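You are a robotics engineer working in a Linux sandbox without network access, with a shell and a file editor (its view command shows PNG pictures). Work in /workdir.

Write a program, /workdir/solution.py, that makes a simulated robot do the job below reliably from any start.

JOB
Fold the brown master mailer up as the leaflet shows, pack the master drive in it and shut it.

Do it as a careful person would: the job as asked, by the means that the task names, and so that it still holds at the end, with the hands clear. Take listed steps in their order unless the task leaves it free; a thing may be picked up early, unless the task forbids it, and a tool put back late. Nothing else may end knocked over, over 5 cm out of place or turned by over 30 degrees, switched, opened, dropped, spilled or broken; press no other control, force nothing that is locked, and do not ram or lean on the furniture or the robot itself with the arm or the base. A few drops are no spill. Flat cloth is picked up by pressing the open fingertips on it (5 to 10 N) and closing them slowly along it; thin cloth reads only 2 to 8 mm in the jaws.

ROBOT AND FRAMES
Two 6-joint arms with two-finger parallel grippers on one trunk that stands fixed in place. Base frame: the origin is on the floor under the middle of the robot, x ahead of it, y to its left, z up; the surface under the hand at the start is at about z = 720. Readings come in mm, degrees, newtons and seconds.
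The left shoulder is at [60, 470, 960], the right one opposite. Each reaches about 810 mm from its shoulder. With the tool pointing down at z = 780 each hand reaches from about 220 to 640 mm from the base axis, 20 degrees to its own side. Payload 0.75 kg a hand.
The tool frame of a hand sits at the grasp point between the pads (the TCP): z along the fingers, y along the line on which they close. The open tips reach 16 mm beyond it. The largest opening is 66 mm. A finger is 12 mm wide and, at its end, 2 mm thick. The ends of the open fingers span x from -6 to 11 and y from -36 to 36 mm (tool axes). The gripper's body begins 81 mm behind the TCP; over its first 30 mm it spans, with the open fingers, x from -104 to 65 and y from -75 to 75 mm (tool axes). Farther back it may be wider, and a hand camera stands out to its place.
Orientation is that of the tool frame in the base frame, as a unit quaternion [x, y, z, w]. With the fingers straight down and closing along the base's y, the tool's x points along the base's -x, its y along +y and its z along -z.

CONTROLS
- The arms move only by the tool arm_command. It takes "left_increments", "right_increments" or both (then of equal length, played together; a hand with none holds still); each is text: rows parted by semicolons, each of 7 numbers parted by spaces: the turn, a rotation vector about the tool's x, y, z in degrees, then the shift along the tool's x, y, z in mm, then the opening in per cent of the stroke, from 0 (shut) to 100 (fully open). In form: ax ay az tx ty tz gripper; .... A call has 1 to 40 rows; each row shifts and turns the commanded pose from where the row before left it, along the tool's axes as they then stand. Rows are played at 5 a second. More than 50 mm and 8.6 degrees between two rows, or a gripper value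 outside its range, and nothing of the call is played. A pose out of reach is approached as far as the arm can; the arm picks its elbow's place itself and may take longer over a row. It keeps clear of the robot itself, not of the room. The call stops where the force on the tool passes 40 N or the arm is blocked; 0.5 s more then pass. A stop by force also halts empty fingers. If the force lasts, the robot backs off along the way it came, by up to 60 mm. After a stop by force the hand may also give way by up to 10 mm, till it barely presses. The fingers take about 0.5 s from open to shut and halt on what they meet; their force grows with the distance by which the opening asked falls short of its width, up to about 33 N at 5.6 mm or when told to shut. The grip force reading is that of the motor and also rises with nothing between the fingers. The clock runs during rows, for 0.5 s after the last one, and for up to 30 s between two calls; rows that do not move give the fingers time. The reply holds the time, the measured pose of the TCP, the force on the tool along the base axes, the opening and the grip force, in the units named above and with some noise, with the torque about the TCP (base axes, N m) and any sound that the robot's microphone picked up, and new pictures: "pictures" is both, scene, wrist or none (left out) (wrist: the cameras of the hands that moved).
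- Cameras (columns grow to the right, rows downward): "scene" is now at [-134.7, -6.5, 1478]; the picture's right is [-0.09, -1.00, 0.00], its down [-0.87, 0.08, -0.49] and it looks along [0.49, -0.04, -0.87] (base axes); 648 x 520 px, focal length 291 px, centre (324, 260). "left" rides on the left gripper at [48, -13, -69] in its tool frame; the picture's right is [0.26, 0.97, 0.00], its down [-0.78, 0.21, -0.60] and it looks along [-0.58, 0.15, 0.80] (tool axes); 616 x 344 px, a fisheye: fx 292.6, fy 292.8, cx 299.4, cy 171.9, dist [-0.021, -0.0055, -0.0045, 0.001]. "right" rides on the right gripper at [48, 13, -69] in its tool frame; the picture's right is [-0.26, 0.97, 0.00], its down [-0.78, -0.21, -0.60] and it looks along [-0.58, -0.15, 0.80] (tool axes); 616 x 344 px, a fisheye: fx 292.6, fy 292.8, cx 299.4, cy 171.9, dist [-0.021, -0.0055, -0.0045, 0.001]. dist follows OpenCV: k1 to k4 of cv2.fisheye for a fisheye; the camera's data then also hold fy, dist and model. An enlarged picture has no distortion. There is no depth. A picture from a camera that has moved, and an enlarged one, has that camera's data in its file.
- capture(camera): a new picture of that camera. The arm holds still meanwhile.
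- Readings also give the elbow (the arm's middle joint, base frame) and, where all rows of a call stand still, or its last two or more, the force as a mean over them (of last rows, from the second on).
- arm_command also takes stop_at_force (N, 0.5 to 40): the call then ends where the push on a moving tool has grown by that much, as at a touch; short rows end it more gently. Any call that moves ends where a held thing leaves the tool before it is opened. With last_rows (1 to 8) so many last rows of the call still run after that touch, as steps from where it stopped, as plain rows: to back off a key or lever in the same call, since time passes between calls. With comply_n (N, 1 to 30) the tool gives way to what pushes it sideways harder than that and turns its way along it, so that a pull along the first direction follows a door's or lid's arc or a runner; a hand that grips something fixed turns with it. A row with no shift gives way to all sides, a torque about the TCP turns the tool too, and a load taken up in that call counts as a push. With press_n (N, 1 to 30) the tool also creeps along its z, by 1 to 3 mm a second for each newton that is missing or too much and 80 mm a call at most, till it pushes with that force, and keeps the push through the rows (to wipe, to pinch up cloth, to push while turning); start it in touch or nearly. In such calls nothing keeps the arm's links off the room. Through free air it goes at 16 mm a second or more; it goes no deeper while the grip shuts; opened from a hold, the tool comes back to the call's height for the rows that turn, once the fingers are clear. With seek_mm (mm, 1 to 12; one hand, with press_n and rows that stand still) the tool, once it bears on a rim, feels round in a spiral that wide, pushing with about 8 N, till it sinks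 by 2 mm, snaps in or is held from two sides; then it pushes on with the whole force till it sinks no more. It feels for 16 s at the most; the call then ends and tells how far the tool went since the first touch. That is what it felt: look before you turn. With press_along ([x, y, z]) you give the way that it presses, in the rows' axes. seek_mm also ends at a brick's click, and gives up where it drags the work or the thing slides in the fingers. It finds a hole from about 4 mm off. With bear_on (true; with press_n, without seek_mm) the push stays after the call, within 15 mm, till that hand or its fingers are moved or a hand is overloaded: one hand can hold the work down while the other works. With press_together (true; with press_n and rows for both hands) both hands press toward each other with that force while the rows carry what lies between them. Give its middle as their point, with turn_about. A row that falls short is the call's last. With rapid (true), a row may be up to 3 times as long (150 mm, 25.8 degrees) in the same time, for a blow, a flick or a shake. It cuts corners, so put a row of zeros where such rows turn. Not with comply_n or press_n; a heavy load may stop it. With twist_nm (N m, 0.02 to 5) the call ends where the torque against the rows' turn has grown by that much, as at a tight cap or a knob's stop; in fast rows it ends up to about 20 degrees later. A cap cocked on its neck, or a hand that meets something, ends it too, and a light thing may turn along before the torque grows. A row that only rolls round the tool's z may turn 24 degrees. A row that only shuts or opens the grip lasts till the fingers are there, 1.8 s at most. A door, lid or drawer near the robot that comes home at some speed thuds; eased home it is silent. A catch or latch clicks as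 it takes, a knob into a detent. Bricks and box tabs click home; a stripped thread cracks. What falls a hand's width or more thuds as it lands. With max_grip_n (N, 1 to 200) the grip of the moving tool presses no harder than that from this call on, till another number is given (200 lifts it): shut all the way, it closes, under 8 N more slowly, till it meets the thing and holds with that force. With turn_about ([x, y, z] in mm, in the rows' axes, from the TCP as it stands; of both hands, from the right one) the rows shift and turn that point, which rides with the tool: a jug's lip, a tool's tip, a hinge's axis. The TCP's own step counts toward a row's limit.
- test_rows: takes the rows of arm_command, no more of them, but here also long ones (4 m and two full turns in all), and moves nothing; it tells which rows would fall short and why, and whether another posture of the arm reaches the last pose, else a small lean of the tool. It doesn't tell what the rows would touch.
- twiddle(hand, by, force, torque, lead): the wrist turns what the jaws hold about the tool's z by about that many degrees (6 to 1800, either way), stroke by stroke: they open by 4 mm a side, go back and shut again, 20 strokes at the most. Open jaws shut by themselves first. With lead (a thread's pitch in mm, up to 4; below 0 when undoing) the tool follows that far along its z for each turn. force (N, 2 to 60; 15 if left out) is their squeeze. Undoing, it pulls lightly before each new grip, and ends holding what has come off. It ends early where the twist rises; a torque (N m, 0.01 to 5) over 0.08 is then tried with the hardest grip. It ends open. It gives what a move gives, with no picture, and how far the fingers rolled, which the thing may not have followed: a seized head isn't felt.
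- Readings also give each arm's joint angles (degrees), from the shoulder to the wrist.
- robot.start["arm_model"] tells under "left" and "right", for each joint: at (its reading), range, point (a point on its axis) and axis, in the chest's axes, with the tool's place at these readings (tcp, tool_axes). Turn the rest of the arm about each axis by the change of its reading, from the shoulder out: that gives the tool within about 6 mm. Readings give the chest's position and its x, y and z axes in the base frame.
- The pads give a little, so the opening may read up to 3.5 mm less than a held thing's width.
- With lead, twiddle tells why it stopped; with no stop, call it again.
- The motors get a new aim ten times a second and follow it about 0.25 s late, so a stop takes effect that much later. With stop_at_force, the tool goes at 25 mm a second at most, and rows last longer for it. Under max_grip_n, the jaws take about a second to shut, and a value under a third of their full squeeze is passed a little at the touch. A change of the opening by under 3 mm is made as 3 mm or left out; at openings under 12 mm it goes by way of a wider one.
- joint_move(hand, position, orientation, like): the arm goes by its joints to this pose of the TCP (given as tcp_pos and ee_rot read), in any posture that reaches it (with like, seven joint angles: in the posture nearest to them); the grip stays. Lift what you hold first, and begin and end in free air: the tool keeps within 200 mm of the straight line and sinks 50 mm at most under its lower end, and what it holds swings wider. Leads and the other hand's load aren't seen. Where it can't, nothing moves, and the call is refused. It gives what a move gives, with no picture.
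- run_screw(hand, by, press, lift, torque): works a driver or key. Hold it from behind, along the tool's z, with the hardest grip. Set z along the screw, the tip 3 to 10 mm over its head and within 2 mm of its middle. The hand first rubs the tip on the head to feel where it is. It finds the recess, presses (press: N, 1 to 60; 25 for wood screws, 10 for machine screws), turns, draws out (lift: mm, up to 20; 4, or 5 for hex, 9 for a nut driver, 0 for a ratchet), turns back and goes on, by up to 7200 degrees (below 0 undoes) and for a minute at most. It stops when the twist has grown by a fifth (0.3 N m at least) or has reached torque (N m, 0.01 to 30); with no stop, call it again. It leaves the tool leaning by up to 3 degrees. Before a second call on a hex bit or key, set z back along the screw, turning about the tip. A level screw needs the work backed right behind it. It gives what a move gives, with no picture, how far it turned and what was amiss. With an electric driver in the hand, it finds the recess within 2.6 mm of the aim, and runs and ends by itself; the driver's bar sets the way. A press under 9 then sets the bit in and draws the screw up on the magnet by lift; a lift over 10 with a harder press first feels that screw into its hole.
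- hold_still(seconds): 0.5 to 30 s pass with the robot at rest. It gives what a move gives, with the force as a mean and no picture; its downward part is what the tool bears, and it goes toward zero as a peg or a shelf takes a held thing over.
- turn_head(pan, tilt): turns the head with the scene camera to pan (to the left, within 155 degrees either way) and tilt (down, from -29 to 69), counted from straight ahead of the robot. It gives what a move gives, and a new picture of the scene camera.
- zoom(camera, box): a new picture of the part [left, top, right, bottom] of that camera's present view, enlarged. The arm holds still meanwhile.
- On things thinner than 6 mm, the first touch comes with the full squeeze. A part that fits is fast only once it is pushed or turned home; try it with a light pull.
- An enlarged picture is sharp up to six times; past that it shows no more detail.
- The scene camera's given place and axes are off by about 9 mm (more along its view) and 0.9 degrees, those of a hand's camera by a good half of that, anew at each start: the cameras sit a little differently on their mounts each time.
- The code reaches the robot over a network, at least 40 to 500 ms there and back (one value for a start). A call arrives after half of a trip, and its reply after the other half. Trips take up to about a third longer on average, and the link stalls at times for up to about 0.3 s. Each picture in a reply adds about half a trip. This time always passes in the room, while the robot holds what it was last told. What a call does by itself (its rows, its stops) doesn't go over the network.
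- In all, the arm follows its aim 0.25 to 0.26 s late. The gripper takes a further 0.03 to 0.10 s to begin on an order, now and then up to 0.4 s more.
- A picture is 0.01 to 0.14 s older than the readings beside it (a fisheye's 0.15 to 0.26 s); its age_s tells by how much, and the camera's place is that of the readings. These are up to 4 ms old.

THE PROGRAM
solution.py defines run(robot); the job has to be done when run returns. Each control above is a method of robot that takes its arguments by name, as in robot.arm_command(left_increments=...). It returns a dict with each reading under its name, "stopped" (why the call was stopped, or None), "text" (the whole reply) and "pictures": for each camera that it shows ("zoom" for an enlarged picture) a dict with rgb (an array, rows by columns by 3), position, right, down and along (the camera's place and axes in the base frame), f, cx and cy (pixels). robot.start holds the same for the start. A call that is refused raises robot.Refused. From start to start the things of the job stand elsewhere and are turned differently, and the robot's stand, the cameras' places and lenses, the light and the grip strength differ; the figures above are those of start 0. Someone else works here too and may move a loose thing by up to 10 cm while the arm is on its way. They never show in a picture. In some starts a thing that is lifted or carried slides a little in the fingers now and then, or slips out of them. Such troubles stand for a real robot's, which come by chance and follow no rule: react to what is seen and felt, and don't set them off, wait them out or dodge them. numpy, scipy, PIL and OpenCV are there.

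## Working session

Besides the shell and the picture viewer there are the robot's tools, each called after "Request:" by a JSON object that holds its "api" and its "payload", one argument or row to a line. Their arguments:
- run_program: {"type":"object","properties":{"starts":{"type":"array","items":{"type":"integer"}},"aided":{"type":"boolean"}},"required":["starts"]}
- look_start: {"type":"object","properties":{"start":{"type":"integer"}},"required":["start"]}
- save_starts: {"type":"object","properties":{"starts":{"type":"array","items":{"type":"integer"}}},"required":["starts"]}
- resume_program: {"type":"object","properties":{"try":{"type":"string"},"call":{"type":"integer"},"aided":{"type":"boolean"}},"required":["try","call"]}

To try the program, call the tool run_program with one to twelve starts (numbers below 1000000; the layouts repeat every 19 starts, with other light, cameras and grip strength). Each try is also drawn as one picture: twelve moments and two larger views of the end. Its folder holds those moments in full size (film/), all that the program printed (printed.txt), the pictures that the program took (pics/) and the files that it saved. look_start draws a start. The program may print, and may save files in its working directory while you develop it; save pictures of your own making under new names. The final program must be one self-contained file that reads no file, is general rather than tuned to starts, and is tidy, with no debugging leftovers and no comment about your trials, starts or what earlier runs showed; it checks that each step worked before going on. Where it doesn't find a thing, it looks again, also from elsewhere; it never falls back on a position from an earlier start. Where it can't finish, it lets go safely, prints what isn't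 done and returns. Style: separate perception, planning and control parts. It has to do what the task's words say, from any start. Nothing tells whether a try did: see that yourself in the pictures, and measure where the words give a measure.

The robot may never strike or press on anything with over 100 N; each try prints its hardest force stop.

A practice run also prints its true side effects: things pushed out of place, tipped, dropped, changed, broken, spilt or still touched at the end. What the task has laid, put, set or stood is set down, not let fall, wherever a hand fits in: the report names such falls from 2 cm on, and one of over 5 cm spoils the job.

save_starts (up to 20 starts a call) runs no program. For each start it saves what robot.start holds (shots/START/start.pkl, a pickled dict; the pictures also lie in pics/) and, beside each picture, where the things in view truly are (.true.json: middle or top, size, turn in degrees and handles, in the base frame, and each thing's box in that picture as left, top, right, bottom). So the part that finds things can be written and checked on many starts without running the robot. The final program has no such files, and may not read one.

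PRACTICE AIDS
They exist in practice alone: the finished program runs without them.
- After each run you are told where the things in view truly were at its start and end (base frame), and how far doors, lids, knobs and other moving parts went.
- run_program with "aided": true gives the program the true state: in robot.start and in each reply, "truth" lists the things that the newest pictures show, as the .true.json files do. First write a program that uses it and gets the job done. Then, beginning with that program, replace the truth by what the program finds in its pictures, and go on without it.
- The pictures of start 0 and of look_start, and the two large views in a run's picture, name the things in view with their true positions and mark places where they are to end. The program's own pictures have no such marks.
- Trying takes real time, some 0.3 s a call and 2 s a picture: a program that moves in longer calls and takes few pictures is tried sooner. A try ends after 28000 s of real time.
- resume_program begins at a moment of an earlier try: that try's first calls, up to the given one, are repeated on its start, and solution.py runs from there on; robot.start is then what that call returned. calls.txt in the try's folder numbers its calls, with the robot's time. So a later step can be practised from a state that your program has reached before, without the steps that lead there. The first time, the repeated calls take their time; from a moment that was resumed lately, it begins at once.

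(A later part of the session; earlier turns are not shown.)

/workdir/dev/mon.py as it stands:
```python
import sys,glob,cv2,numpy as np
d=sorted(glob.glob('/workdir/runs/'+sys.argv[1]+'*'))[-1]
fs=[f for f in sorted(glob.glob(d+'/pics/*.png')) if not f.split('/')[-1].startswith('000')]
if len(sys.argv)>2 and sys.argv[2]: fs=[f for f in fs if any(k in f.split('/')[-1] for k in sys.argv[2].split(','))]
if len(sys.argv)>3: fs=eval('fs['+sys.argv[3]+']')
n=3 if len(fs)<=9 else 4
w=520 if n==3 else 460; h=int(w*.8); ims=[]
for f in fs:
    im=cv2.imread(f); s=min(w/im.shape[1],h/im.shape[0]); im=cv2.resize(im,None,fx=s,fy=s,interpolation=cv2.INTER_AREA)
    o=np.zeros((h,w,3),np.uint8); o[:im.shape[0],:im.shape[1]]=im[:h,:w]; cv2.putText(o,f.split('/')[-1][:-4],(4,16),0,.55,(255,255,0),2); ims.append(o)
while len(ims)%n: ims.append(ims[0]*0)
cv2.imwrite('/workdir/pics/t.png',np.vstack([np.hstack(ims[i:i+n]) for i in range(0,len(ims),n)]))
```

```bash
cd /workdir; cat runs/008*/out.txt; python3 dev/mon.py 008
```

```text
1 2/2 jm [320, -19, 721] y-83 t0 |r tip[ 32.4  -0.7 126.9] err[0. 0. 0.] F[-1. -1.  2.] o66 
2 4/7 jm [320, -19, 721] y-83 t0 |l tip[-208.1   -3.1   81. ] err[0. 0. 0.] F[ 2.  2. -2.] o66 
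3 6/9 hover [320, -19, 721] y-83 t0 |r tip[28.4  0.1 20. ] err[-1.6  0.2 -0. ] F[ 2. -3.  1.] o0 
4 8/12 press [322, -15, 721] y-83 t0 |r tip[24.5  2.7  3. ] err[-5.2  2.7  8.9] F[ 7. -6. 18.] o0 
5 0/14 scene [322, -15, 721] y-84 t0 
--- 20 7
6 10/19 hover [323, -14, 721] y-84 t0 |l tip[-206.2    0.2   12.5] err[-2.   0.2 -2.7] F[-1. -1.  2.] o66 
7 12/22 touch [323, -14, 721] y-84 t0 |l tip[-202.2    1.3    0.1] err[1.6 1.4 1.3] F[-2. -1.  2.] o66 
8 14/26 slide [323, -14, 721] y-84 t0 |l tip[-199.     0.6   -0.5] err[-8.9  1.2  0.2] F[-17.  -5.  14.] o66 
9 15/29 lift [324, -14, 721] y-84 t0 |l tip[-198.5    2.2    0.3] err[-9.1  2.6 -2.3] F[-8. -1. -1.] o66 
   edge -197.1 0.9
10 16/32 lift [324, -14, 721] y-84 t0 lo=0.9 |l tip[-198.7    2.5    1.4] err[-9.2  2.8 -4.2] F[-7.  1. -3.] o66 
   edge -197.1 1.9
11 18/34 lift [324, -14, 721] y-84 t0 lo=2.0 lt=1.3 li=1.1 |l tip[-199.     2.7    5.6] err[-9.9  2.8 -4.2] F[-10.  -0.  -2.] o66 
   edge -197.0 6.0
12 19/37 lift [324, -15, 721] y-84 t0 lt=5.2 li=5.2 |l tip[-197.6    3.8    9.2] err[-9.7  4.3 -5.4] F[-10.  -0.  -2.] o66 
   edge -196.2 9.5
13 0/39 zoom [324, -15, 721] y-84 t0 lt=5.3 li=5.4 
14 22/43 off [325, -15, 721] y-84 t0 lo=0.7 li=0.5 |l tip[-209.2   -1.4   16. ] err[ 2.5 -1.4  2.2] F[ 2.  2. -2.] o66 
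   edge -197.0 2.1
15 24/48 still [325, -15, 721] y-84 t0 lo=0.7 li=0.5 
   edge -197.0 2.1
```

View /workdir/pics/t.png

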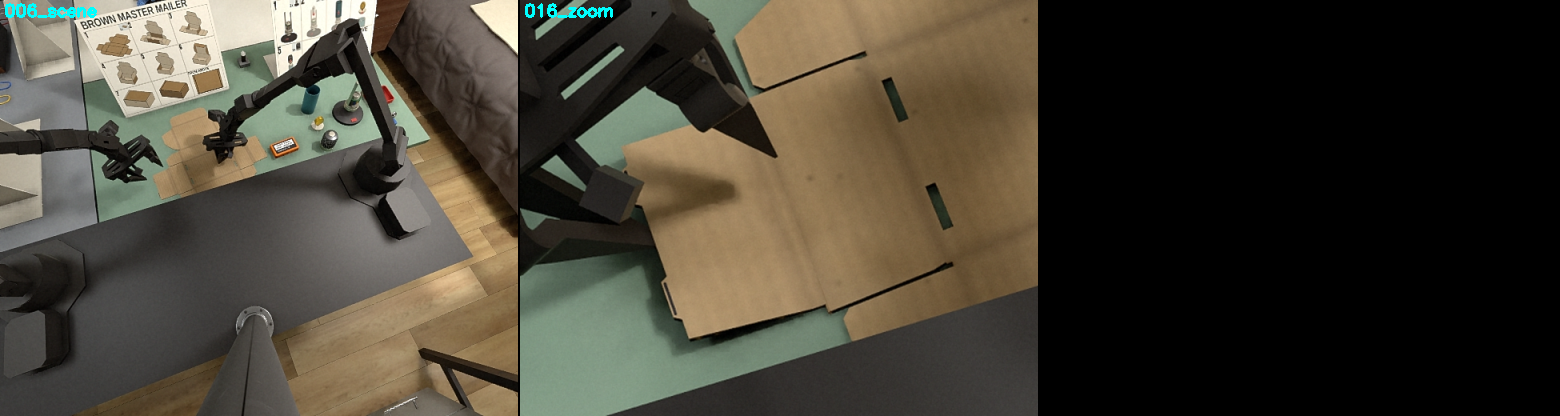

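```bash
cd /workdir && ls -la . dev runs pics && cat dev/lib0.py dev/kin.py dev/ctl.py
```

```text
.:
total 40
drwxr-xr-x  7 agent agent  4096 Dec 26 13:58 .
drwxr-xr-x 22 root  root   4096 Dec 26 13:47 ..
drwxr-xr-x  2 agent agent  4096 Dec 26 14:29 dev
drwxr-xr-x  2 agent agent  4096 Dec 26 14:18 pics
drwxr-xr-x 12 agent agent  4096 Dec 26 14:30 runs
drwxr-xr-x 21 agent agent  4096 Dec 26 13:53 shots
-rw-r--r--  1 agent agent 11142 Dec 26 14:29 solution.py
drwxr-xr-x  3 agent agent  4096 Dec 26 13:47 start0

dev:
total 116
drwxr-xr-x 2 agent agent  4096 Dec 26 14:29 .
drwxr-xr-x 7 agent agent  4096 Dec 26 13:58 ..
-rw-r--r-- 1 agent agent  1151 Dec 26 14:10 an1.py
-rw-r--r-- 1 agent agent   778 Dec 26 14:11 an2.py
-rw-r--r-- 1 agent agent  1230 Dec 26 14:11 an3.py
-rw-r--r-- 1 agent agent  1097 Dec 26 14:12 an4.py
-rw-r--r-- 1 agent agent  1692 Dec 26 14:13 an5.py
-rw-r--r-- 1 agent agent  2191 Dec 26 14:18 an6.py
-rw-r--r-- 1 agent agent  5193 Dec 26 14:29 ctl.py
-rw-r--r-- 1 agent agent  1643 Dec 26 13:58 e1.py
-rw-r--r-- 1 agent agent  1004 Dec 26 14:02 e2.py
-rw-r--r-- 1 agent agent  2293 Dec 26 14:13 e3.py
-rw-r--r-- 1 agent agent  1116 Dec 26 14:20 e4.py
-rw-r--r-- 1 agent agent  1191 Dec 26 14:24 e5.py
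-rw-r--r-- 1 agent agent  1993 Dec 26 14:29 e6.py
-rw-r--r-- 1 agent agent  3732 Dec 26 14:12 fit0.py
-rw-r--r-- 1 agent agent  6556 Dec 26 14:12 he_004_start12.pkl
-rw-r--r-- 1 agent agent 12955 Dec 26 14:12 he_004_start5.pkl
-rw-r--r-- 1 agent agent  1322 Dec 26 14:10 kin.py
-rw-r--r-- 1 agent agent   860 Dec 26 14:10 lay.py
-rw-r--r-- 1 agent agent  2634 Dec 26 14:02 lib0.py
-rw-r--r-- 1 agent agent   844 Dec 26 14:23 mon.py
-rw-r--r-- 1 agent agent  1539 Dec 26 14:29 plat.py
-rw-r--r-- 1 agent agent   728 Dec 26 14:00 rect.py

pics:
total 20916
drwxr-xr-x 2 agent agent    4096 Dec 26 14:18 .
drwxr-xr-x 7 agent agent    4096 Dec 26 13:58 ..
-rw-r--r-- 1 agent agent 4413472 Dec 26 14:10 lay.png
-rw-r--r-- 1 agent agent 1607439 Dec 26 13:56 leaf.png
-rw-r--r-- 1 agent agent 3055024 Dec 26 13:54 m0.png
-rw-r--r-- 1 agent agent 3053296 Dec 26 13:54 m12.png
-rw-r--r-- 1 agent agent  547719 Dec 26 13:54 m18.png
-rw-r--r-- 1 agent agent 3021821 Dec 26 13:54 m6.png
-rw-r--r-- 1 agent agent 2213318 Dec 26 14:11 rect.png
-rw-r--r-- 1 agent agent 2175613 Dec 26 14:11 rect0.png
-rw-r--r-- 1 agent agent  626271 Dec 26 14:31 t.png
-rw-r--r-- 1 agent agent  676164 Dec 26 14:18 t2.png

runs:
total 48
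drwxr-xr-x 12 agent agent 4096 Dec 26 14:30 .
drwxr-xr-x  7 agent agent 4096 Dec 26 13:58 ..
drwxr-xr-x  4 agent agent 4096 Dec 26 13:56 002_start0
drwxr-xr-x  4 agent agent 4096 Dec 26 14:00 003_start8
drwxr-xr-x  4 agent agent 4096 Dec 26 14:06 004_start12
drwxr-xr-x  4 agent agent 4096 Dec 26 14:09 004_start5
drwxr-xr-x  4 agent agent 4096 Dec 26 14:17 005_start12
drwxr-xr-x  4 agent agent 4096 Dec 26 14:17 005_start3
drwxr-xr-x  4 agent agent 4096 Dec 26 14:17 005_start6
drwxr-xr-x  4 agent agent 4096 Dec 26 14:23 006_start14
drwxr-xr-x  4 agent agent 4096 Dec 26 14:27 007_start14
drwxr-xr-x  4 agent agent 4096 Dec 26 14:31 008_start14
import numpy as np, pickle, json, time
import cv2
from scipy.spatial.transform import Rotation as Rot
np.set_printoptions(precision=1,suppress=True,linewidth=200)
def proj(pic,P):
    P=np.atleast_2d(P)-pic['position']
    x,y,z=P@pic['right'],P@pic['down'],P@pic['along']
    if pic.get('model')=='fisheye':
        r=np.hypot(x,y)+1e-9; t=np.arctan2(r,z); k=pic['dist']; t2=t*t
        d=t*(1+t2*(k[0]+t2*(k[1]+t2*(k[2]+t2*k[3]))))/r
        return np.c_[pic['cx']+pic['f']*x*d,pic['cy']+pic['fy']*y*d]
    return np.c_[pic['cx']+pic['f']*x/z,pic['cy']+pic['f']*y/z]
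LOG=[]
def keep(tag,r,**kw):
    r=dict(r); r.update(kw); LOG.append((tag,r))
    return r
def dump(): pickle.dump(LOG,open('log.pkl','wb'))
def truth(r):
    t=r.get('truth',[])
    return {x['name'].replace('brown master mailer','').strip() or 'base':x for x in t}
def rowtxt(rows): return '; '.join(' '.join('%.4f'%v for v in r) for r in rows)
def Rz(a): return Rot.from_euler('z',a,degrees=True).as_matrix()
def Ry(a): return Rot.from_euler('y',a,degrees=True).as_matrix()
def Rx(a): return Rot.from_euler('x',a,degrees=True).as_matrix()
DOWN=np.diag([-1.,1,-1])
def H(R,p):
    T=np.eye(4); T[:3,:3]=R; T[:3,3]=p; return T
def inv(T): return H(T[:3,:3].T,-T[:3,:3].T@T[:3,3])
def pose_of(r,h): return H(Rot.from_quat(r[h+'_ee_rot']).as_matrix(),r[h+'_tcp_pos'])
def interp(A,B,s):
    w=Rot.from_matrix(A[:3,:3].T@B[:3,:3]).as_rotvec()
    return H(A[:3,:3]@Rot.from_rotvec(w*s).as_matrix(),A[:3,3]+(B[:3,3]-A[:3,3])*s)
def dist(A,B):
    return np.linalg.norm(A[:3,3]-B[:3,3]),np.degrees(Rot.from_matrix(A[:3,:3].T@B[:3,:3]).magnitude())
def row(A,B,g):
    D=inv(A)@B
    return list(np.degrees(Rot.from_matrix(D[:3,:3]).as_rotvec()))+list(D[:3,3])+[g]
class Raw:
    def __init__(s,robot): s.r=robot; s.cmd={}; s.g={'left':100,'right':100}
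    def jm(s,h,T):
        r=s.r.joint_move(hand=h,position=list(map(float,T[:3,3])),orientation=list(map(float,Rot.from_matrix(T[:3,:3]).as_quat())))
        s.cmd[h]=T.copy(); return keep('jm',r,cmd=dict(s.cmd))
    def go(s,tg,step=30,ang=8,g=None,pictures='none',tag='go',**kw):
        n=1
        for h,T in tg.items():
            d,a=dist(s.cmd[h],T); n=max(n,int(np.ceil(d/step)),int(np.ceil(a/ang)))
        a={}
        for h,T in tg.items():
            if g is not None: s.g[h]=g
            P=[interp(s.cmd[h],T,i/n) for i in range(n+1)]
            a[h+'_increments']=rowtxt([row(P[i],P[i+1],s.g[h]) for i in range(n)])
            s.cmd[h]=T.copy()
        r=s.r.arm_command(pictures=pictures,**a,**kw)
        if r['stopped']: print('STOPPED',r['stopped'])
        return keep(tag,r,cmd=dict(s.cmd))
# ideal kinematics
def _rot(ax,a):
    return Rot.from_rotvec(np.asarray(ax,float)*a).as_matrix()
class Kin:
    def __init__(s,model,chest=(0,0,960)):
        idx=[0,1,3,4,5,6]; s.idx=idx
        s.q0=np.radians(np.array(model['at'])[idx]); s.pt=np.array(model['point'])[idx]+chest
        s.ax=np.array(model['axis'])[idx]; s.ax/=np.linalg.norm(s.ax,axis=1)[:,None]
        s.lim=np.radians(np.array(model['range'])[idx])
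        R=np.array(model['tool_axes']).T; u,_,v=np.linalg.svd(R)
        s.T0=H(u@v,np.array(model['tcp'])+chest)
    def fk(s,q,jac=False):
        T=np.eye(4); A=[];P=[]
        for i in range(6):
            A.append(T[:3,:3]@s.ax[i]); P.append(T[:3,:3]@s.pt[i]+T[:3,3])
            R=_rot(s.ax[i],q[i]-s.q0[i]); T=T@H(R,s.pt[i]-R@s.pt[i])
        T=T@s.T0
        if not jac: return T
        A=np.array(A);P=np.array(P)
        return T,np.vstack([np.cross(A,T[:3,3]-P).T,A.T]),P
    def ik(s,T,q):
        q=np.array(q,float)
        for i in range(60):
            F,J,_=s.fk(q,True)
            e=np.r_[T[:3,3]-F[:3,3],200*Rot.from_matrix(T[:3,:3]@F[:3,:3].T).as_rotvec()]
            if np.abs(e).max()<1e-3: break
            J=J*np.array([1,1,1,200,200,200])[:,None]
            d=np.linalg.solve(J.T@J+np.eye(6)*4,J.T@e); q+=d*min(1,.3/np.abs(d).max())
        return q,np.abs(e).max()
SG={'left':1,'right':-1}
TIPX,TIPZ=3.,16.
def unit(v): v=np.array(v,float); return v/np.linalg.norm(v)
def tool(tip,z,y,side=0.,tx=TIPX):
    z=unit(z); y=np.array(y,float); y=unit(y-z*(y@z)); R=np.c_[np.cross(y,z),y,z]
    return H(R,np.array(tip,float)-R@[tx,side,TIPZ])
class Hand:
    def __init__(s,name,model):
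        s.name=name; s.kin=Kin(model); s.q=s.kin.q0.copy(); s.s=np.zeros(6); s.grip=100; s.side=0
        s.goal=s.kin.T0.copy(); s.cmd=s.goal.copy()
    def lag(s,q):
        F,J,P=s.kin.fk(q,True)
        lev=np.array([np.cross((P[4]*.7+F[:3,3]*.3 if j<3 else F[:3,3])-P[j],[0,0,-1.])@J[3:,j] for j in range(6)])
        mid=np.array([0,-.92*lev[1]/417,-.49*lev[2]/265,-.04-.0038*lev[3],.03,-.04])
        half=np.array([.13,.72*lev[1]/417,.49*lev[2]/265,.32,.22,.22])
        return np.radians(mid+half*s.s)
    def rows(s,path):
        out=[]
        for T,g in path:
            q,e=s.kin.ik(T,s.q)
            if e>.5 or q[2]<.2: raise RuntimeError('reach %s %s %s'%(s.name,T[:3,3],np.degrees(q)))
            s.s=np.clip(s.s+np.degrees(q-s.q)/.08,-1,1); s.q=q; s.goal=T; s.grip=g
            C=s.kin.fk(q+s.lag(q)); out.append(row(s.cmd,C,g)); s.cmd=C
        return out
    def line(s,T,g=None,step=25,ang=6,frm=None):
        A=s.goal if frm is None else frm
        d,a=dist(A,T); n=max(1,int(np.ceil(d/step)),int(np.ceil(a/ang)))
        return [(interp(A,T,(i+1)/n),s.grip if g is None else g) for i in range(n)]
    def via(s,Ts,g=None,step=25,ang=6):
        out=[]; A=s.goal
        for T in Ts: out+=s.line(T,g,step,ang,A); A=T
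        return out
    def anchor(s,r,gain=1.):
        q=s.kin.ik(pose_of(r,s.name),s.q)[0]; q=s.q+gain*(q-s.q)
        s.cmd=s.kin.fk(q+s.lag(q)); s.q=q; s.goal=s.kin.fk(q)
    def sync(s,r):
        s.goal=pose_of(r,s.name); s.cmd=s.goal.copy()
        s.q=s.kin.ik(s.goal,np.radians(np.array(r[s.name+'_joint angles'])[s.kin.idx]))[0]
OUT=[]; T00=time.time()
def say(*a):
    OUT.append(' '.join(str(x) for x in a)); open('out.txt','w').write('\n'.join(OUT)+'\n')
AB={'front wall':'F','back wall':'B','lid':'lid','tuck flap':'tuck','left front ear':'lfe','left back ear':'lbe','right front ear':'rfe','right back ear':'rbe','left outer wall':'lo','left wall top':'lt','left inner wall':'li','right outer wall':'ro','right wall top':'rt','right inner wall':'ri','left lid wing':'lw','right lid wing':'rw'}
def tstr(r):
    T=truth(r); s=''
    if 'base' in T: b=T['base']; s='%s y%g t%g'%([int(v) for v in b['centre']],b['yaw'],b['tilt'])
    return s+''.join((' %s=%.0f' if abs(T[k]['now'])>10 else ' %s=%.1f')%(v,T[k]['now']) for k,v in AB.items() if k in T and abs(T[k]['now'])>=.5)
def extra(r): return ' '.join(l for l in r['text'].split('\n') if not l.startswith(('left_','right_','chest','head','time','left joints allow','right joints allow','stops so far','taken')))
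class Bot:
    def __init__(s,robot):
        s.r=robot; s.last=robot.start; s.n=0
        s.h={h:Hand(h,MODEL(robot)[h]) for h in SG}; s.L=s.h['left']; s.R=s.h['right']; s.TM=np.eye(4)
    def note(s,tag,r,hands=()):
        s.last=r; s.n+=1; t='%d %.0f/%.0f %s %s'%(s.n,r.get('time',0),time.time()-T00,tag,tstr(r))
        for h in hands:
            M=pose_of(r,h); I=inv(s.TM); t+=' |%s tip%s err%s F%s o%.0f'%(h[0],(I@M@[TIPX,s.h[h].side,TIPZ,1])[:3],I[:3,:3]@(M[:3,3]-s.h[h].goal[:3,3]),(I[:3,:3]@r[h+'_wrist_force']).round(),r[h+'_opening'])
        say(t,'' if 'of its own' in r['text'] else extra(r)); keep(tag,r,goal={h:s.h[h].goal for h in SG}); return r
    def jm(s,h,T,tag='jm'):
        r=s.r.joint_move(hand=h,position=list(map(float,T[:3,3])),orientation=list(map(float,Rot.from_matrix(T[:3,:3]).as_quat())))
        s.h[h].sync(r); s.h[h].cmd=T.copy(); return s.note(tag,r,[h])
    def play(s,tag,pictures='none',**paths):
        n=max(len(p) for p in paths.values())
        paths={h:p+[p[-1]]*(n-len(p)) for h,p in paths.items()}
        for i in range(0,n,40):
            r=s.r.arm_command(pictures=pictures if i+40>=n else 'none',**{h+'_increments':rowtxt(s.h[h].rows(p[i:i+40])) for h,p in paths.items()})
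            if r['stopped']:
                for h in paths: s.h[h].sync(r)
            s.note(tag,r,paths)
            if r['stopped']: break
        return r
    def go(s,tag,g=None,step=25,ang=6,pictures='none',**tg):
        return s.play(tag,pictures,**{h:s.h[h].via(T if isinstance(T,list) else [T],g,step,ang) for h,T in tg.items()})
    def look(s,tag='scene'):
        r=s.r.capture(camera='scene'); s.cam=r['pictures']['scene']; return s.note(tag,r)
    def zoom(s,p,w,tag='zoom'):
        u=proj(s.cam,p)[0]; w=w*s.cam['f']/np.linalg.norm(p-s.cam['position'])
        return s.note(tag,s.r.zoom(camera='scene',box=[int(u[0]-w),int(u[1]-w*.8),int(u[0]+w),int(u[1]+w*.8)]))
    # mailer-frame helpers
    def setM(s,r):
        b=truth(r)['base']; s.TM=H(Rz(b['yaw']),[b['centre'][0],b['centre'][1],720])
    def tip(s,h): return (inv(s.TM)@pose_of(s.last,h)@[TIPX,s.h[h].side,TIPZ,1])[:3]
    def P(s,*p): return (s.TM@np.r_[p,1])[:3]
sd=lambda a:np.sin(np.radians(a)); cd=lambda a:np.cos(np.radians(a))
def MODEL(robot): return robot.start['arm_model']
def run(robot):
    try: main(robot)
    finally: dump()
```

```bash
cd /workdir && cat dev/e6.py dev/fit0.py dev/mon.py
```

```text
def main(robot):
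    B=Bot(robot); B.setM(robot.start); B.cam=robot.start['pictures']['scene']
    M=lambda T:B.TM@T
    hold=lambda u,v,z:M(tool([u,v,z],[-sd(25),0,-cd(25)],[-1,0,0]))
    sc=lambda u,z,th=45,v=0:M(tool([u,v,z],[sd(th),0,-cd(th)],[-1,0,0],side=B.L.side))
    B.L.side=34; B.L.grip=100
    B.jm('right',hold(30,0,130)); B.jm('left',sc(-205,90,20))
    B.go('hover',right=hold(30,0,20),g=0)
    B.go('press',right=hold(30,0,-6),step=8)
    B.look()
    def edge():
        T=truth(B.last); a=np.cumsum([T[k]['now'] for k in ('left outer wall','left wall top','left inner wall')]); l=np.array([52.9,6.9,49])
        p=inv(B.TM)@np.r_[T['left outer wall']['pivot'],1]
        return p[0]-l@cd(a),l@sd(a)
    for th,push in ((20,7),(20,12),(35,8)):
        B.setM(B.last); say('---',th,push)
        B.go('hover',left=sc(-204,15,th)); B.L.anchor(B.last)
        B.go('touch',left=sc(-204,-1,th),step=5); z0=B.tip('left')[2]
        B.go('slide',left=[sc(-202,z0-1,th),sc(-197+push,z0-1,th)],step=3)
        for du,dz in ((1,2),(1,5),(1.5,9),(2.5,14)):
            B.go('lift',left=sc(-197+push+du,z0+dz,th),step=2.5); say('   edge %.1f %.1f'%edge())
        if edge()[1]>5: break
        B.go('up',left=sc(-210,25,th))
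    B.zoom(B.P(-150,0,20),120)
    B.go('off',left=sc(-212,z0+14,th),step=5); say('   edge %.1f %.1f'%edge())
    B.note('still',robot.hold_still(seconds=2)); say('   edge %.1f %.1f'%edge())
    if edge()[1]<2.5: return
    B.go('low',left=[sc(-212,12,45),sc(-210,z0+.5,45)],step=5)
    B.go('under',left=sc(-188,z0+.5,45),step=4); say('   edge %.1f %.1f'%edge())
    for a,back in ((20,1),(45,1),(75,0),(90,1)):
        pts=[sc(-88-92*cd(x),z0+92*sd(x),45) for x in np.arange(max(5,a-25),a+1,5)]
        B.go('fold%d'%a,left=pts,step=10); say('   edge %.1f %.1f'%edge())
        if back:
            B.go('relax',left=pts[::-1],step=10)
    B.zoom(B.P(-120,0,50),140)
    B.go('away',left=sc(-215,60,45),step=10)
    B.note('still',robot.hold_still(seconds=3))
exec(open('dev/lib0.py').read())
from scipy.optimize import least_squares
from scipy.ndimage import map_coordinates
# right half outline, counter-clockwise, from the front notch
HALF=[(0,-99),(5,-100.5),(8.6,-104),(10.2,-109.5),(84.8,-109.5),(84.8,-107.5),(111,-105.8),(135.6,-91.5),(135.6,-63),(132,-59.6),None,
 (140,-58),(140,-54.5),(197,-51.3),(197,-41),(200,-39),(200,-21),(197,-19),(197,19),(200,21),(200,39),(197,41),(197,51.3),(140,54.5),(140,58),None,
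 (132,59.6),(135.6,63),(135.6,91.5),(111,105.8),(84.8,107.5),None,(88,114.5),(101,128),(111,142.5),(119.5,158.5),(119.5,198),(77,213),(77,219.2),(71.5,219.2),(71.5,245),(69,254),(62,262),(52,266),(0,266)]
def segs(half):
    S=[]
    for sg in (1,-1):
        for i in range(len(half)-1):
            a,b=half[i],half[i+1]
            if a is None or b is None: continue
            a=np.array([a[0]*sg,a[1]]);b=np.array([b[0]*sg,b[1]])
            S.append((a,b,i) if sg>0 else (b,a,i))
    return S
def samples(step=3):
    P=[];D=[];I=[]
    for a,b,i in segs(HALF):
        l=np.linalg.norm(b-a)
        if l<6: continue
        for t in np.arange(2,l-1.5,step): P.append(a+(b-a)*t/l); D.append((b-a)/l); I.append(i)
    return np.array(P),np.array(D),np.array(I)
def brown(rgb):
    f=rgb.astype(np.float32)+4
    return np.log(f[...,0]/f[...,1])
def moved(pic,x,about):
    R=Rot.from_rotvec(x[3:]/300).as_matrix(); p=dict(pic)
    p['position']=about+R@(pic['position']-about)+x[:3]
    for k in ('right','down','along'): p[k]=R@pic[k]
    return p
def mailer_T(r):
    T=truth(r); c=np.array(T['base']['centre']); return H(Rz(T['base']['yaw']),[c[0],c[1],720])
def mask(pic):
    rgb=cv2.GaussianBlur(pic['rgb'],(0,0),.7); b=brown(rgb); v=rgb.astype(np.float32).sum(2)
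    return b,v
def fitcam(pics,TM,about,x0=None,ranges=(30,20,12,6,3,3),th=3):
    P,D,I=samples(); N=np.c_[D[:,1],-D[:,0]]
    w=lambda A,z:np.c_[A,np.full(len(A),z)]@TM[:3,:3].T+TM[:3,3]
    x=np.zeros(6) if x0 is None else x0.copy()
    M=[mask(p) for p in pics]
    for rg in ranges:
        obs=[]
        for pic,(b,v) in zip(pics,M):
            pc=moved(pic,x,about)
            camm=inv(TM)[:3]@np.r_[pc['position'],1]
            W=w(P,th)
            q=proj(pc,W); t=proj(pc,w(P+D*.5,th))-q; t/=np.linalg.norm(t,axis=1)[:,None]
            n=np.c_[t[:,1],-t[:,0]]; n*=np.sign(((proj(pc,w(P+N*.5,th))-q)*n).sum(1))[:,None]
            facing=((camm[:2]-P)*N).sum(1)>0
            W[facing]=w(P[facing],0); q=proj(pc,W)
            s=np.arange(-rg-3,rg+3.1,.5); Q=q[:,None]+n[:,None]*s[None,:,None]
            B=map_coordinates(b,[Q[...,1]-.5,Q[...,0]-.5],order=1,cval=np.nan); V=map_coordinates(v,[Q[...,1]-.5,Q[...,0]-.5],order=1,cval=0)
            sc=B[:,:-12]-B[:,12:]; ok=(B[:,:-12]>.12)&(B[:,12:]<.03)&(V[:,:-12]>150)&(V[:,12:]>120)
            g=(B[:,5:-7]-B[:,7:-5])*ok; g=np.nan_to_num(g)
            k=g.argmax(1); good=g.max(1)>.02
            e=np.zeros(len(k))
            for j in np.where(good)[0]:
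                seg=B[j,k[j]:k[j]+13]; fr=np.clip((seg-seg[-1])/(seg[0]-seg[-1]),0,1); e[j]=s[k[j]]+.5*(fr.sum()-.5)
            obs.append((pic,W[good],n[good],(q+n*e[:,None])[good],I[good],facing[good],P[good],N[good]))
        def res(x): return np.concatenate([((proj(moved(pic,x,about),W)-q)*n).sum(1) for pic,W,n,q,*_ in obs]+[x*.01])
        x=least_squares(res,x,loss='cauchy',f_scale=max(.7,rg/5)).x
    r=res(x)[:-6]
    return x,r,obs
def overlay(pic,TM,sc=1):
    im=cv2.resize(pic['rgb'],None,fx=sc,fy=sc,interpolation=cv2.INTER_CUBIC)
    for a,b,i in segs(HALF):
        A=np.linspace(a,b,8); q=proj(pic,np.c_[A,np.full(8,3)]@TM[:3,:3].T+TM[:3,3])*sc-.5
        cv2.polylines(im,[(q*16).astype(np.int32)],False,(255,0,255),1,cv2.LINE_AA,4)
    return im
import sys,glob,cv2,numpy as np
d=sorted(glob.glob('/workdir/runs/'+sys.argv[1]+'*'))[-1]
fs=[f for f in sorted(glob.glob(d+'/pics/*.png')) if not f.split('/')[-1].startswith('000')]
if len(sys.argv)>2 and sys.argv[2]: fs=[f for f in fs if any(k in f.split('/')[-1] for k in sys.argv[2].split(','))]
if len(sys.argv)>3: fs=eval('fs['+sys.argv[3]+']')
n=3 if len(fs)<=9 else 4
w=520 if n==3 else 460; h=int(w*.8); ims=[]
for f in fs:
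    im=cv2.imread(f); s=min(w/im.shape[1],h/im.shape[0]); im=cv2.resize(im,None,fx=s,fy=s,interpolation=cv2.INTER_AREA)
    o=np.zeros((h,w,3),np.uint8); o[:im.shape[0],:im.shape[1]]=im[:h,:w]; cv2.putText(o,f.split('/')[-1][:-4],(4,16),0,.55,(255,255,0),2); ims.append(o)
while len(ims)%n: ims.append(ims[0]*0)
cv2.imwrite('/workdir/pics/t.png',np.vstack([np.hstack(ims[i:i+n]) for i in range(0,len(ims),n)]))
```

View /workdir/pics/leaf.png

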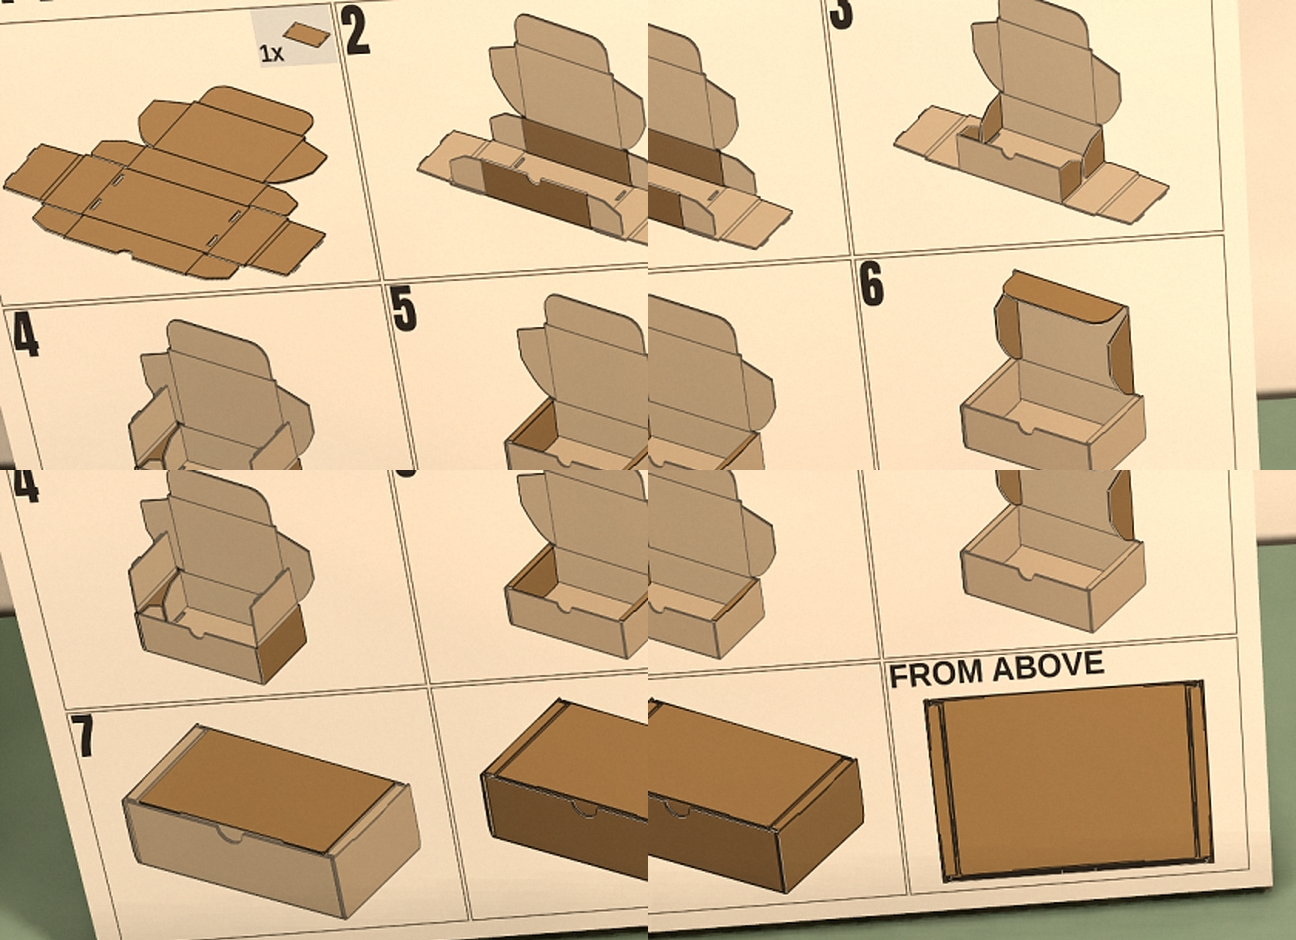

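```bash
cd /workdir && cat runs/008_start14/out.txt | cut -c1-260; cat shots/14/pics/*scene*.true.json | head -c 7000; ls shots/14 shots/14/pics runs/008_start14
```

```text
1 2/2 jm [320, -19, 721] y-83 t0 |r tip[ 32.4  -0.7 126.9] err[0. 0. 0.] F[-1. -1.  2.] o66 
2 4/7 jm [320, -19, 721] y-83 t0 |l tip[-208.1   -3.1   81. ] err[0. 0. 0.] F[ 2.  2. -2.] o66 
3 6/9 hover [320, -19, 721] y-83 t0 |r tip[28.4  0.1 20. ] err[-1.6  0.2 -0. ] F[ 2. -3.  1.] o0 
4 8/12 press [322, -15, 721] y-83 t0 |r tip[24.5  2.7  3. ] err[-5.2  2.7  8.9] F[ 7. -6. 18.] o0 
5 0/14 scene [322, -15, 721] y-84 t0 
--- 20 7
6 10/19 hover [323, -14, 721] y-84 t0 |l tip[-206.2    0.2   12.5] err[-2.   0.2 -2.7] F[-1. -1.  2.] o66 
7 12/22 touch [323, -14, 721] y-84 t0 |l tip[-202.2    1.3    0.1] err[1.6 1.4 1.3] F[-2. -1.  2.] o66 
8 14/26 slide [323, -14, 721] y-84 t0 |l tip[-199.     0.6   -0.5] err[-8.9  1.2  0.2] F[-17.  -5.  14.] o66 
9 15/29 lift [324, -14, 721] y-84 t0 |l tip[-198.5    2.2    0.3] err[-9.1  2.6 -2.3] F[-8. -1. -1.] o66 
   edge -197.1 0.9
10 16/32 lift [324, -14, 721] y-84 t0 lo=0.9 |l tip[-198.7    2.5    1.4] err[-9.2  2.8 -4.2] F[-7.  1. -3.] o66 
   edge -197.1 1.9
11 18/34 lift [324, -14, 721] y-84 t0 lo=2.0 lt=1.3 li=1.1 |l tip[-199.     2.7    5.6] err[-9.9  2.8 -4.2] F[-10.  -0.  -2.] o66 
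   edge -197.0 6.0
12 19/37 lift [324, -15, 721] y-84 t0 lt=5.2 li=5.2 |l tip[-197.6    3.8    9.2] err[-9.7  4.3 -5.4] F[-10.  -0.  -2.] o66 
   edge -196.2 9.5
13 0/39 zoom [324, -15, 721] y-84 t0 lt=5.3 li=5.4 
14 22/43 off [325, -15, 721] y-84 t0 lo=0.7 li=0.5 |l tip[-209.2   -1.4   16. ] err[ 2.5 -1.4  2.2] F[ 2.  2. -2.] o66 
   edge -197.0 2.1
15 24/48 still [325, -15, 721] y-84 t0 lo=0.7 li=0.5 
   edge -197.0 2.1
{"time_s": 0.0, "things": [{"name": "brown master mailer", "centre": [320.0, -19.0, 721.0], "size": [176.0, 113.0, 3.0], "yaw": -83.0, "tilt": 0, "foot_top_z": [720.0, 723.0], "box": [230, 181, 302, 236]}, {"name": "master drive", "centre": [306.0, -287.0, 730.0], "size": [96.0, 54.0, 21.0], "yaw": -85.0, "tilt": 0, "foot_top_z": [720.0, 741.0], "box": [337, 171, 374, 198]}, {"name": "brown master mailer inside", "top": [324.0, -19.0, 723.0], "size": [132.0, 86.0], "yaw": -83.0}, {"name": "brown master mailer right inner wall", "centre": [340.0, -192.0, 721.0], "handles": [[342.0, -210.0, 721.0]], "moves": "turns", "axis": [-0.99, -0.12, 0.0], "pivot": [337.0, -166.0, 721.0], "now": 0.0, "shut_open": [90.0, 0.0], "box": [306, 170, 336, 203]}, {"name": "brown master mailer right wall top", "centre": [337.0, -163.0, 721.0], "moves": "turns", "axis": [-0.99, -0.12, 0.0], "pivot": [336.0, -159.0, 721.0], "now": 0.0, "shut_open": [90.0, 0.0], "box": [304, 175, 320, 204]}, {"name": "brown master mailer right outer wall", "centre": [333.0, -133.0, 721.0], "moves": "turns", "axis": [-0.99, -0.12, 0.0], "pivot": [330.0, -107.0, 721.0], "now": -0.0, "shut_open": [90.0, 0.0], "box": [287, 175, 319, 212]}, {"name": "brown master mailer right front ear", "centre": [252.0, -137.0, 721.0], "handles": [[258.0, -157.0, 721.0]], "moves": "turns", "axis": [-0.99, -0.12, 0.0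], "pivot": [247.0, -113.0, 721.0], "now": -0.0, "shut_open": [90.0, 0.0], "box": [302, 207, 323, 223]}, {"name": "microphone grille", "centre": [270.0, -445.0, 753.0], "size": [54.0, 54.0, 67.0], "yaw": -90.0, "tilt": 0, "foot_top_z": [720.0, 787.0], "box": [399, 162, 423, 190]}, {"name": "brown master mailer left outer wall", "centre": [307.0, 95.0, 721.0], "moves": "turns", "axis": [0.99, 0.12, 0.0], "pivot": [310.0, 69.0, 721.0], "now": -0.0, "shut_open": [90.0, 0.0], "box": [212, 204, 243, 244]}, {"name": "brown master mailer right back ear", "centre": [414.0, -118.0, 721.0], "handles": [[412.0, -139.0, 721.0]], "moves": "turns", "axis": [-0.99, -0.12, 0.0], "pivot": [413.0, -94.0, 721.0], "now": 0.0, "shut_open": [90.0, 0.0], "box": [279, 166, 301, 181]}, {"name": "brown master mailer left front ear", "centre": [226.0, 80.0, 721.0], "handles": [[228.0, 100.0, 721.0]], "moves": "turns", "axis": [0.99, 0.12, 0.0], "pivot": [227.0, 56.0, 721.0], "now": -0.0, "shut_open": [90.0, 0.0], "box": [228, 237, 247, 247]}, {"name": "brown master mailer front wall", "centre": [238.0, -29.0, 721.0], "moves": "turns", "axis": [-0.12, 0.99, 0.0], "pivot": [264.0, -26.0, 721.0], "now": 0.0, "shut_open": [90.0, 0.0], "box": [245, 212, 307, 241]}, {"name": "microphone sleeve", "centre": [450.0, -445.0, 768.0], "size": [54.0, 54.0, 96.0], "yaw": -90.0, "tilt": 0, "foot_top_z": [720.0, 816.0], "box": [376, 105, 401, 144]}, {"name": "brown master mailer left wall top", "centre": [303.0, 125.0, 721.0], "moves": "turns", "axis": [0.99, 0.12, 0.0], "pivot": [304.0, 121.0, 721.0], "now": 0.0, "shut_open": [90.0, 0.0], "box": [210, 212, 225, 244]}, {"name": "microphone capsule", "centre": [360.0, -445.0, 745.0], "size": [47.0, 47.0, 50.0], "yaw": -90.0, "tilt": 0, "foot_top_z": [720.0, 770.0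], "box": [389, 145, 405, 164]}, {"name": "brown master mailer left inner wall", "centre": [300.0, 154.0, 721.0], "handles": [[298.0, 172.0, 721.0]], "moves": "turns", "axis": [0.99, 0.12, 0.0], "pivot": [303.0, 128.0, 721.0], "now": 0.0, "shut_open": [90.0, 0.0], "box": [193, 212, 222, 250]}]}runs/008_start14:
calls.txt
film
film.png
log.pkl
out.txt
pics
printed.txt
solution.py

shots/14:
pics
start.pkl

shots/14/pics:
000_left.json
000_left.png
000_left.true.json
000_right.json
000_right.png
000_right.true.json
000_scene.json
000_scene.png
000_scene.true.json
```

```bash
cd /workdir && cat > dev/tab.py <<'E'
import json,glob
for s in range(19):
    T={}
    for f in glob.glob(f'shots/{s}/pics/*.true.json'):
        for t in json.load(open(f))['things']: T[t['name']]=t
    o=f'{s:2d} '
    for k,t in T.items():
        if k=='brown master mailer' or not k.startswith('brown'):
            c=t.get('centre',t.get('top')); o+=' %s(%d,%d,%s)'%(k.split()[-1][:6],c[0],c[1],'%d'%t['yaw'] if 'yaw' in t else '')
    print(o)
E
python3 dev/tab.py
```

```text
 0  mailer(308,22,-62) drive(388,-261,-3) sleeve(450,-395,-90) grille(270,-395,-90) capsul(360,-395,-90)
 1  mailer(373,126,-123) drive(246,-168,122)
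 2  mailer(319,124,-61) drive(305,-241,24)
 3  mailer(303,135,-63) drive(293,-152,-99)
 4  mailer(293,35,-111) drive(366,-249,8) sleeve(400,-445,-90)
 5  mailer(351,-3,-66) drive(392,-247,13) sleeve(450,-445,-90)
 6  mailer(278,118,-83) drive(467,-90,107)
 7  mailer(345,90,-125) drive(491,-219,-123)
 8  mailer(368,140,-66) drive(410,-192,-6) grille(270,-295,-90) sleeve(450,-295,-90) capsul(360,-295,-90)
 9  mailer(283,114,-130) drive(472,-147,-13) sleeve(400,-345,-90) capsul(310,-345,-90)
10  mailer(304,232,-86) drive(319,-111,-27) grille(270,-245,-90)
11  mailer(286,143,-82) drive(261,-158,-126)
12  mailer(315,104,-88) drive(510,-174,-57)
13  mailer(279,140,-82) drive(510,-91,-94) tray(410,-635,-90) holder(290,-615,-90) chassi(380,-485,-90) sleeve(450,-345,-90) capsul(360,-345,-90)
14  mailer(320,-19,-83) drive(306,-287,-85) grille(270,-445,-90) sleeve(450,-445,-90) capsul(360,-445,-90)
15  mailer(290,245,-53) drive(440,25,52) tray(360,-535,-90) holder(240,-515,-90) chassi(330,-385,-90) leafle(639,-385,-90)
16  mailer(307,159,-63) drive(294,-136,-26) sleeve(400,-295,-90)
17  mailer(249,205,-124) drive(384,-76,-141)
18  mailer(339,217,-109) drive(331,-109,-55)
```

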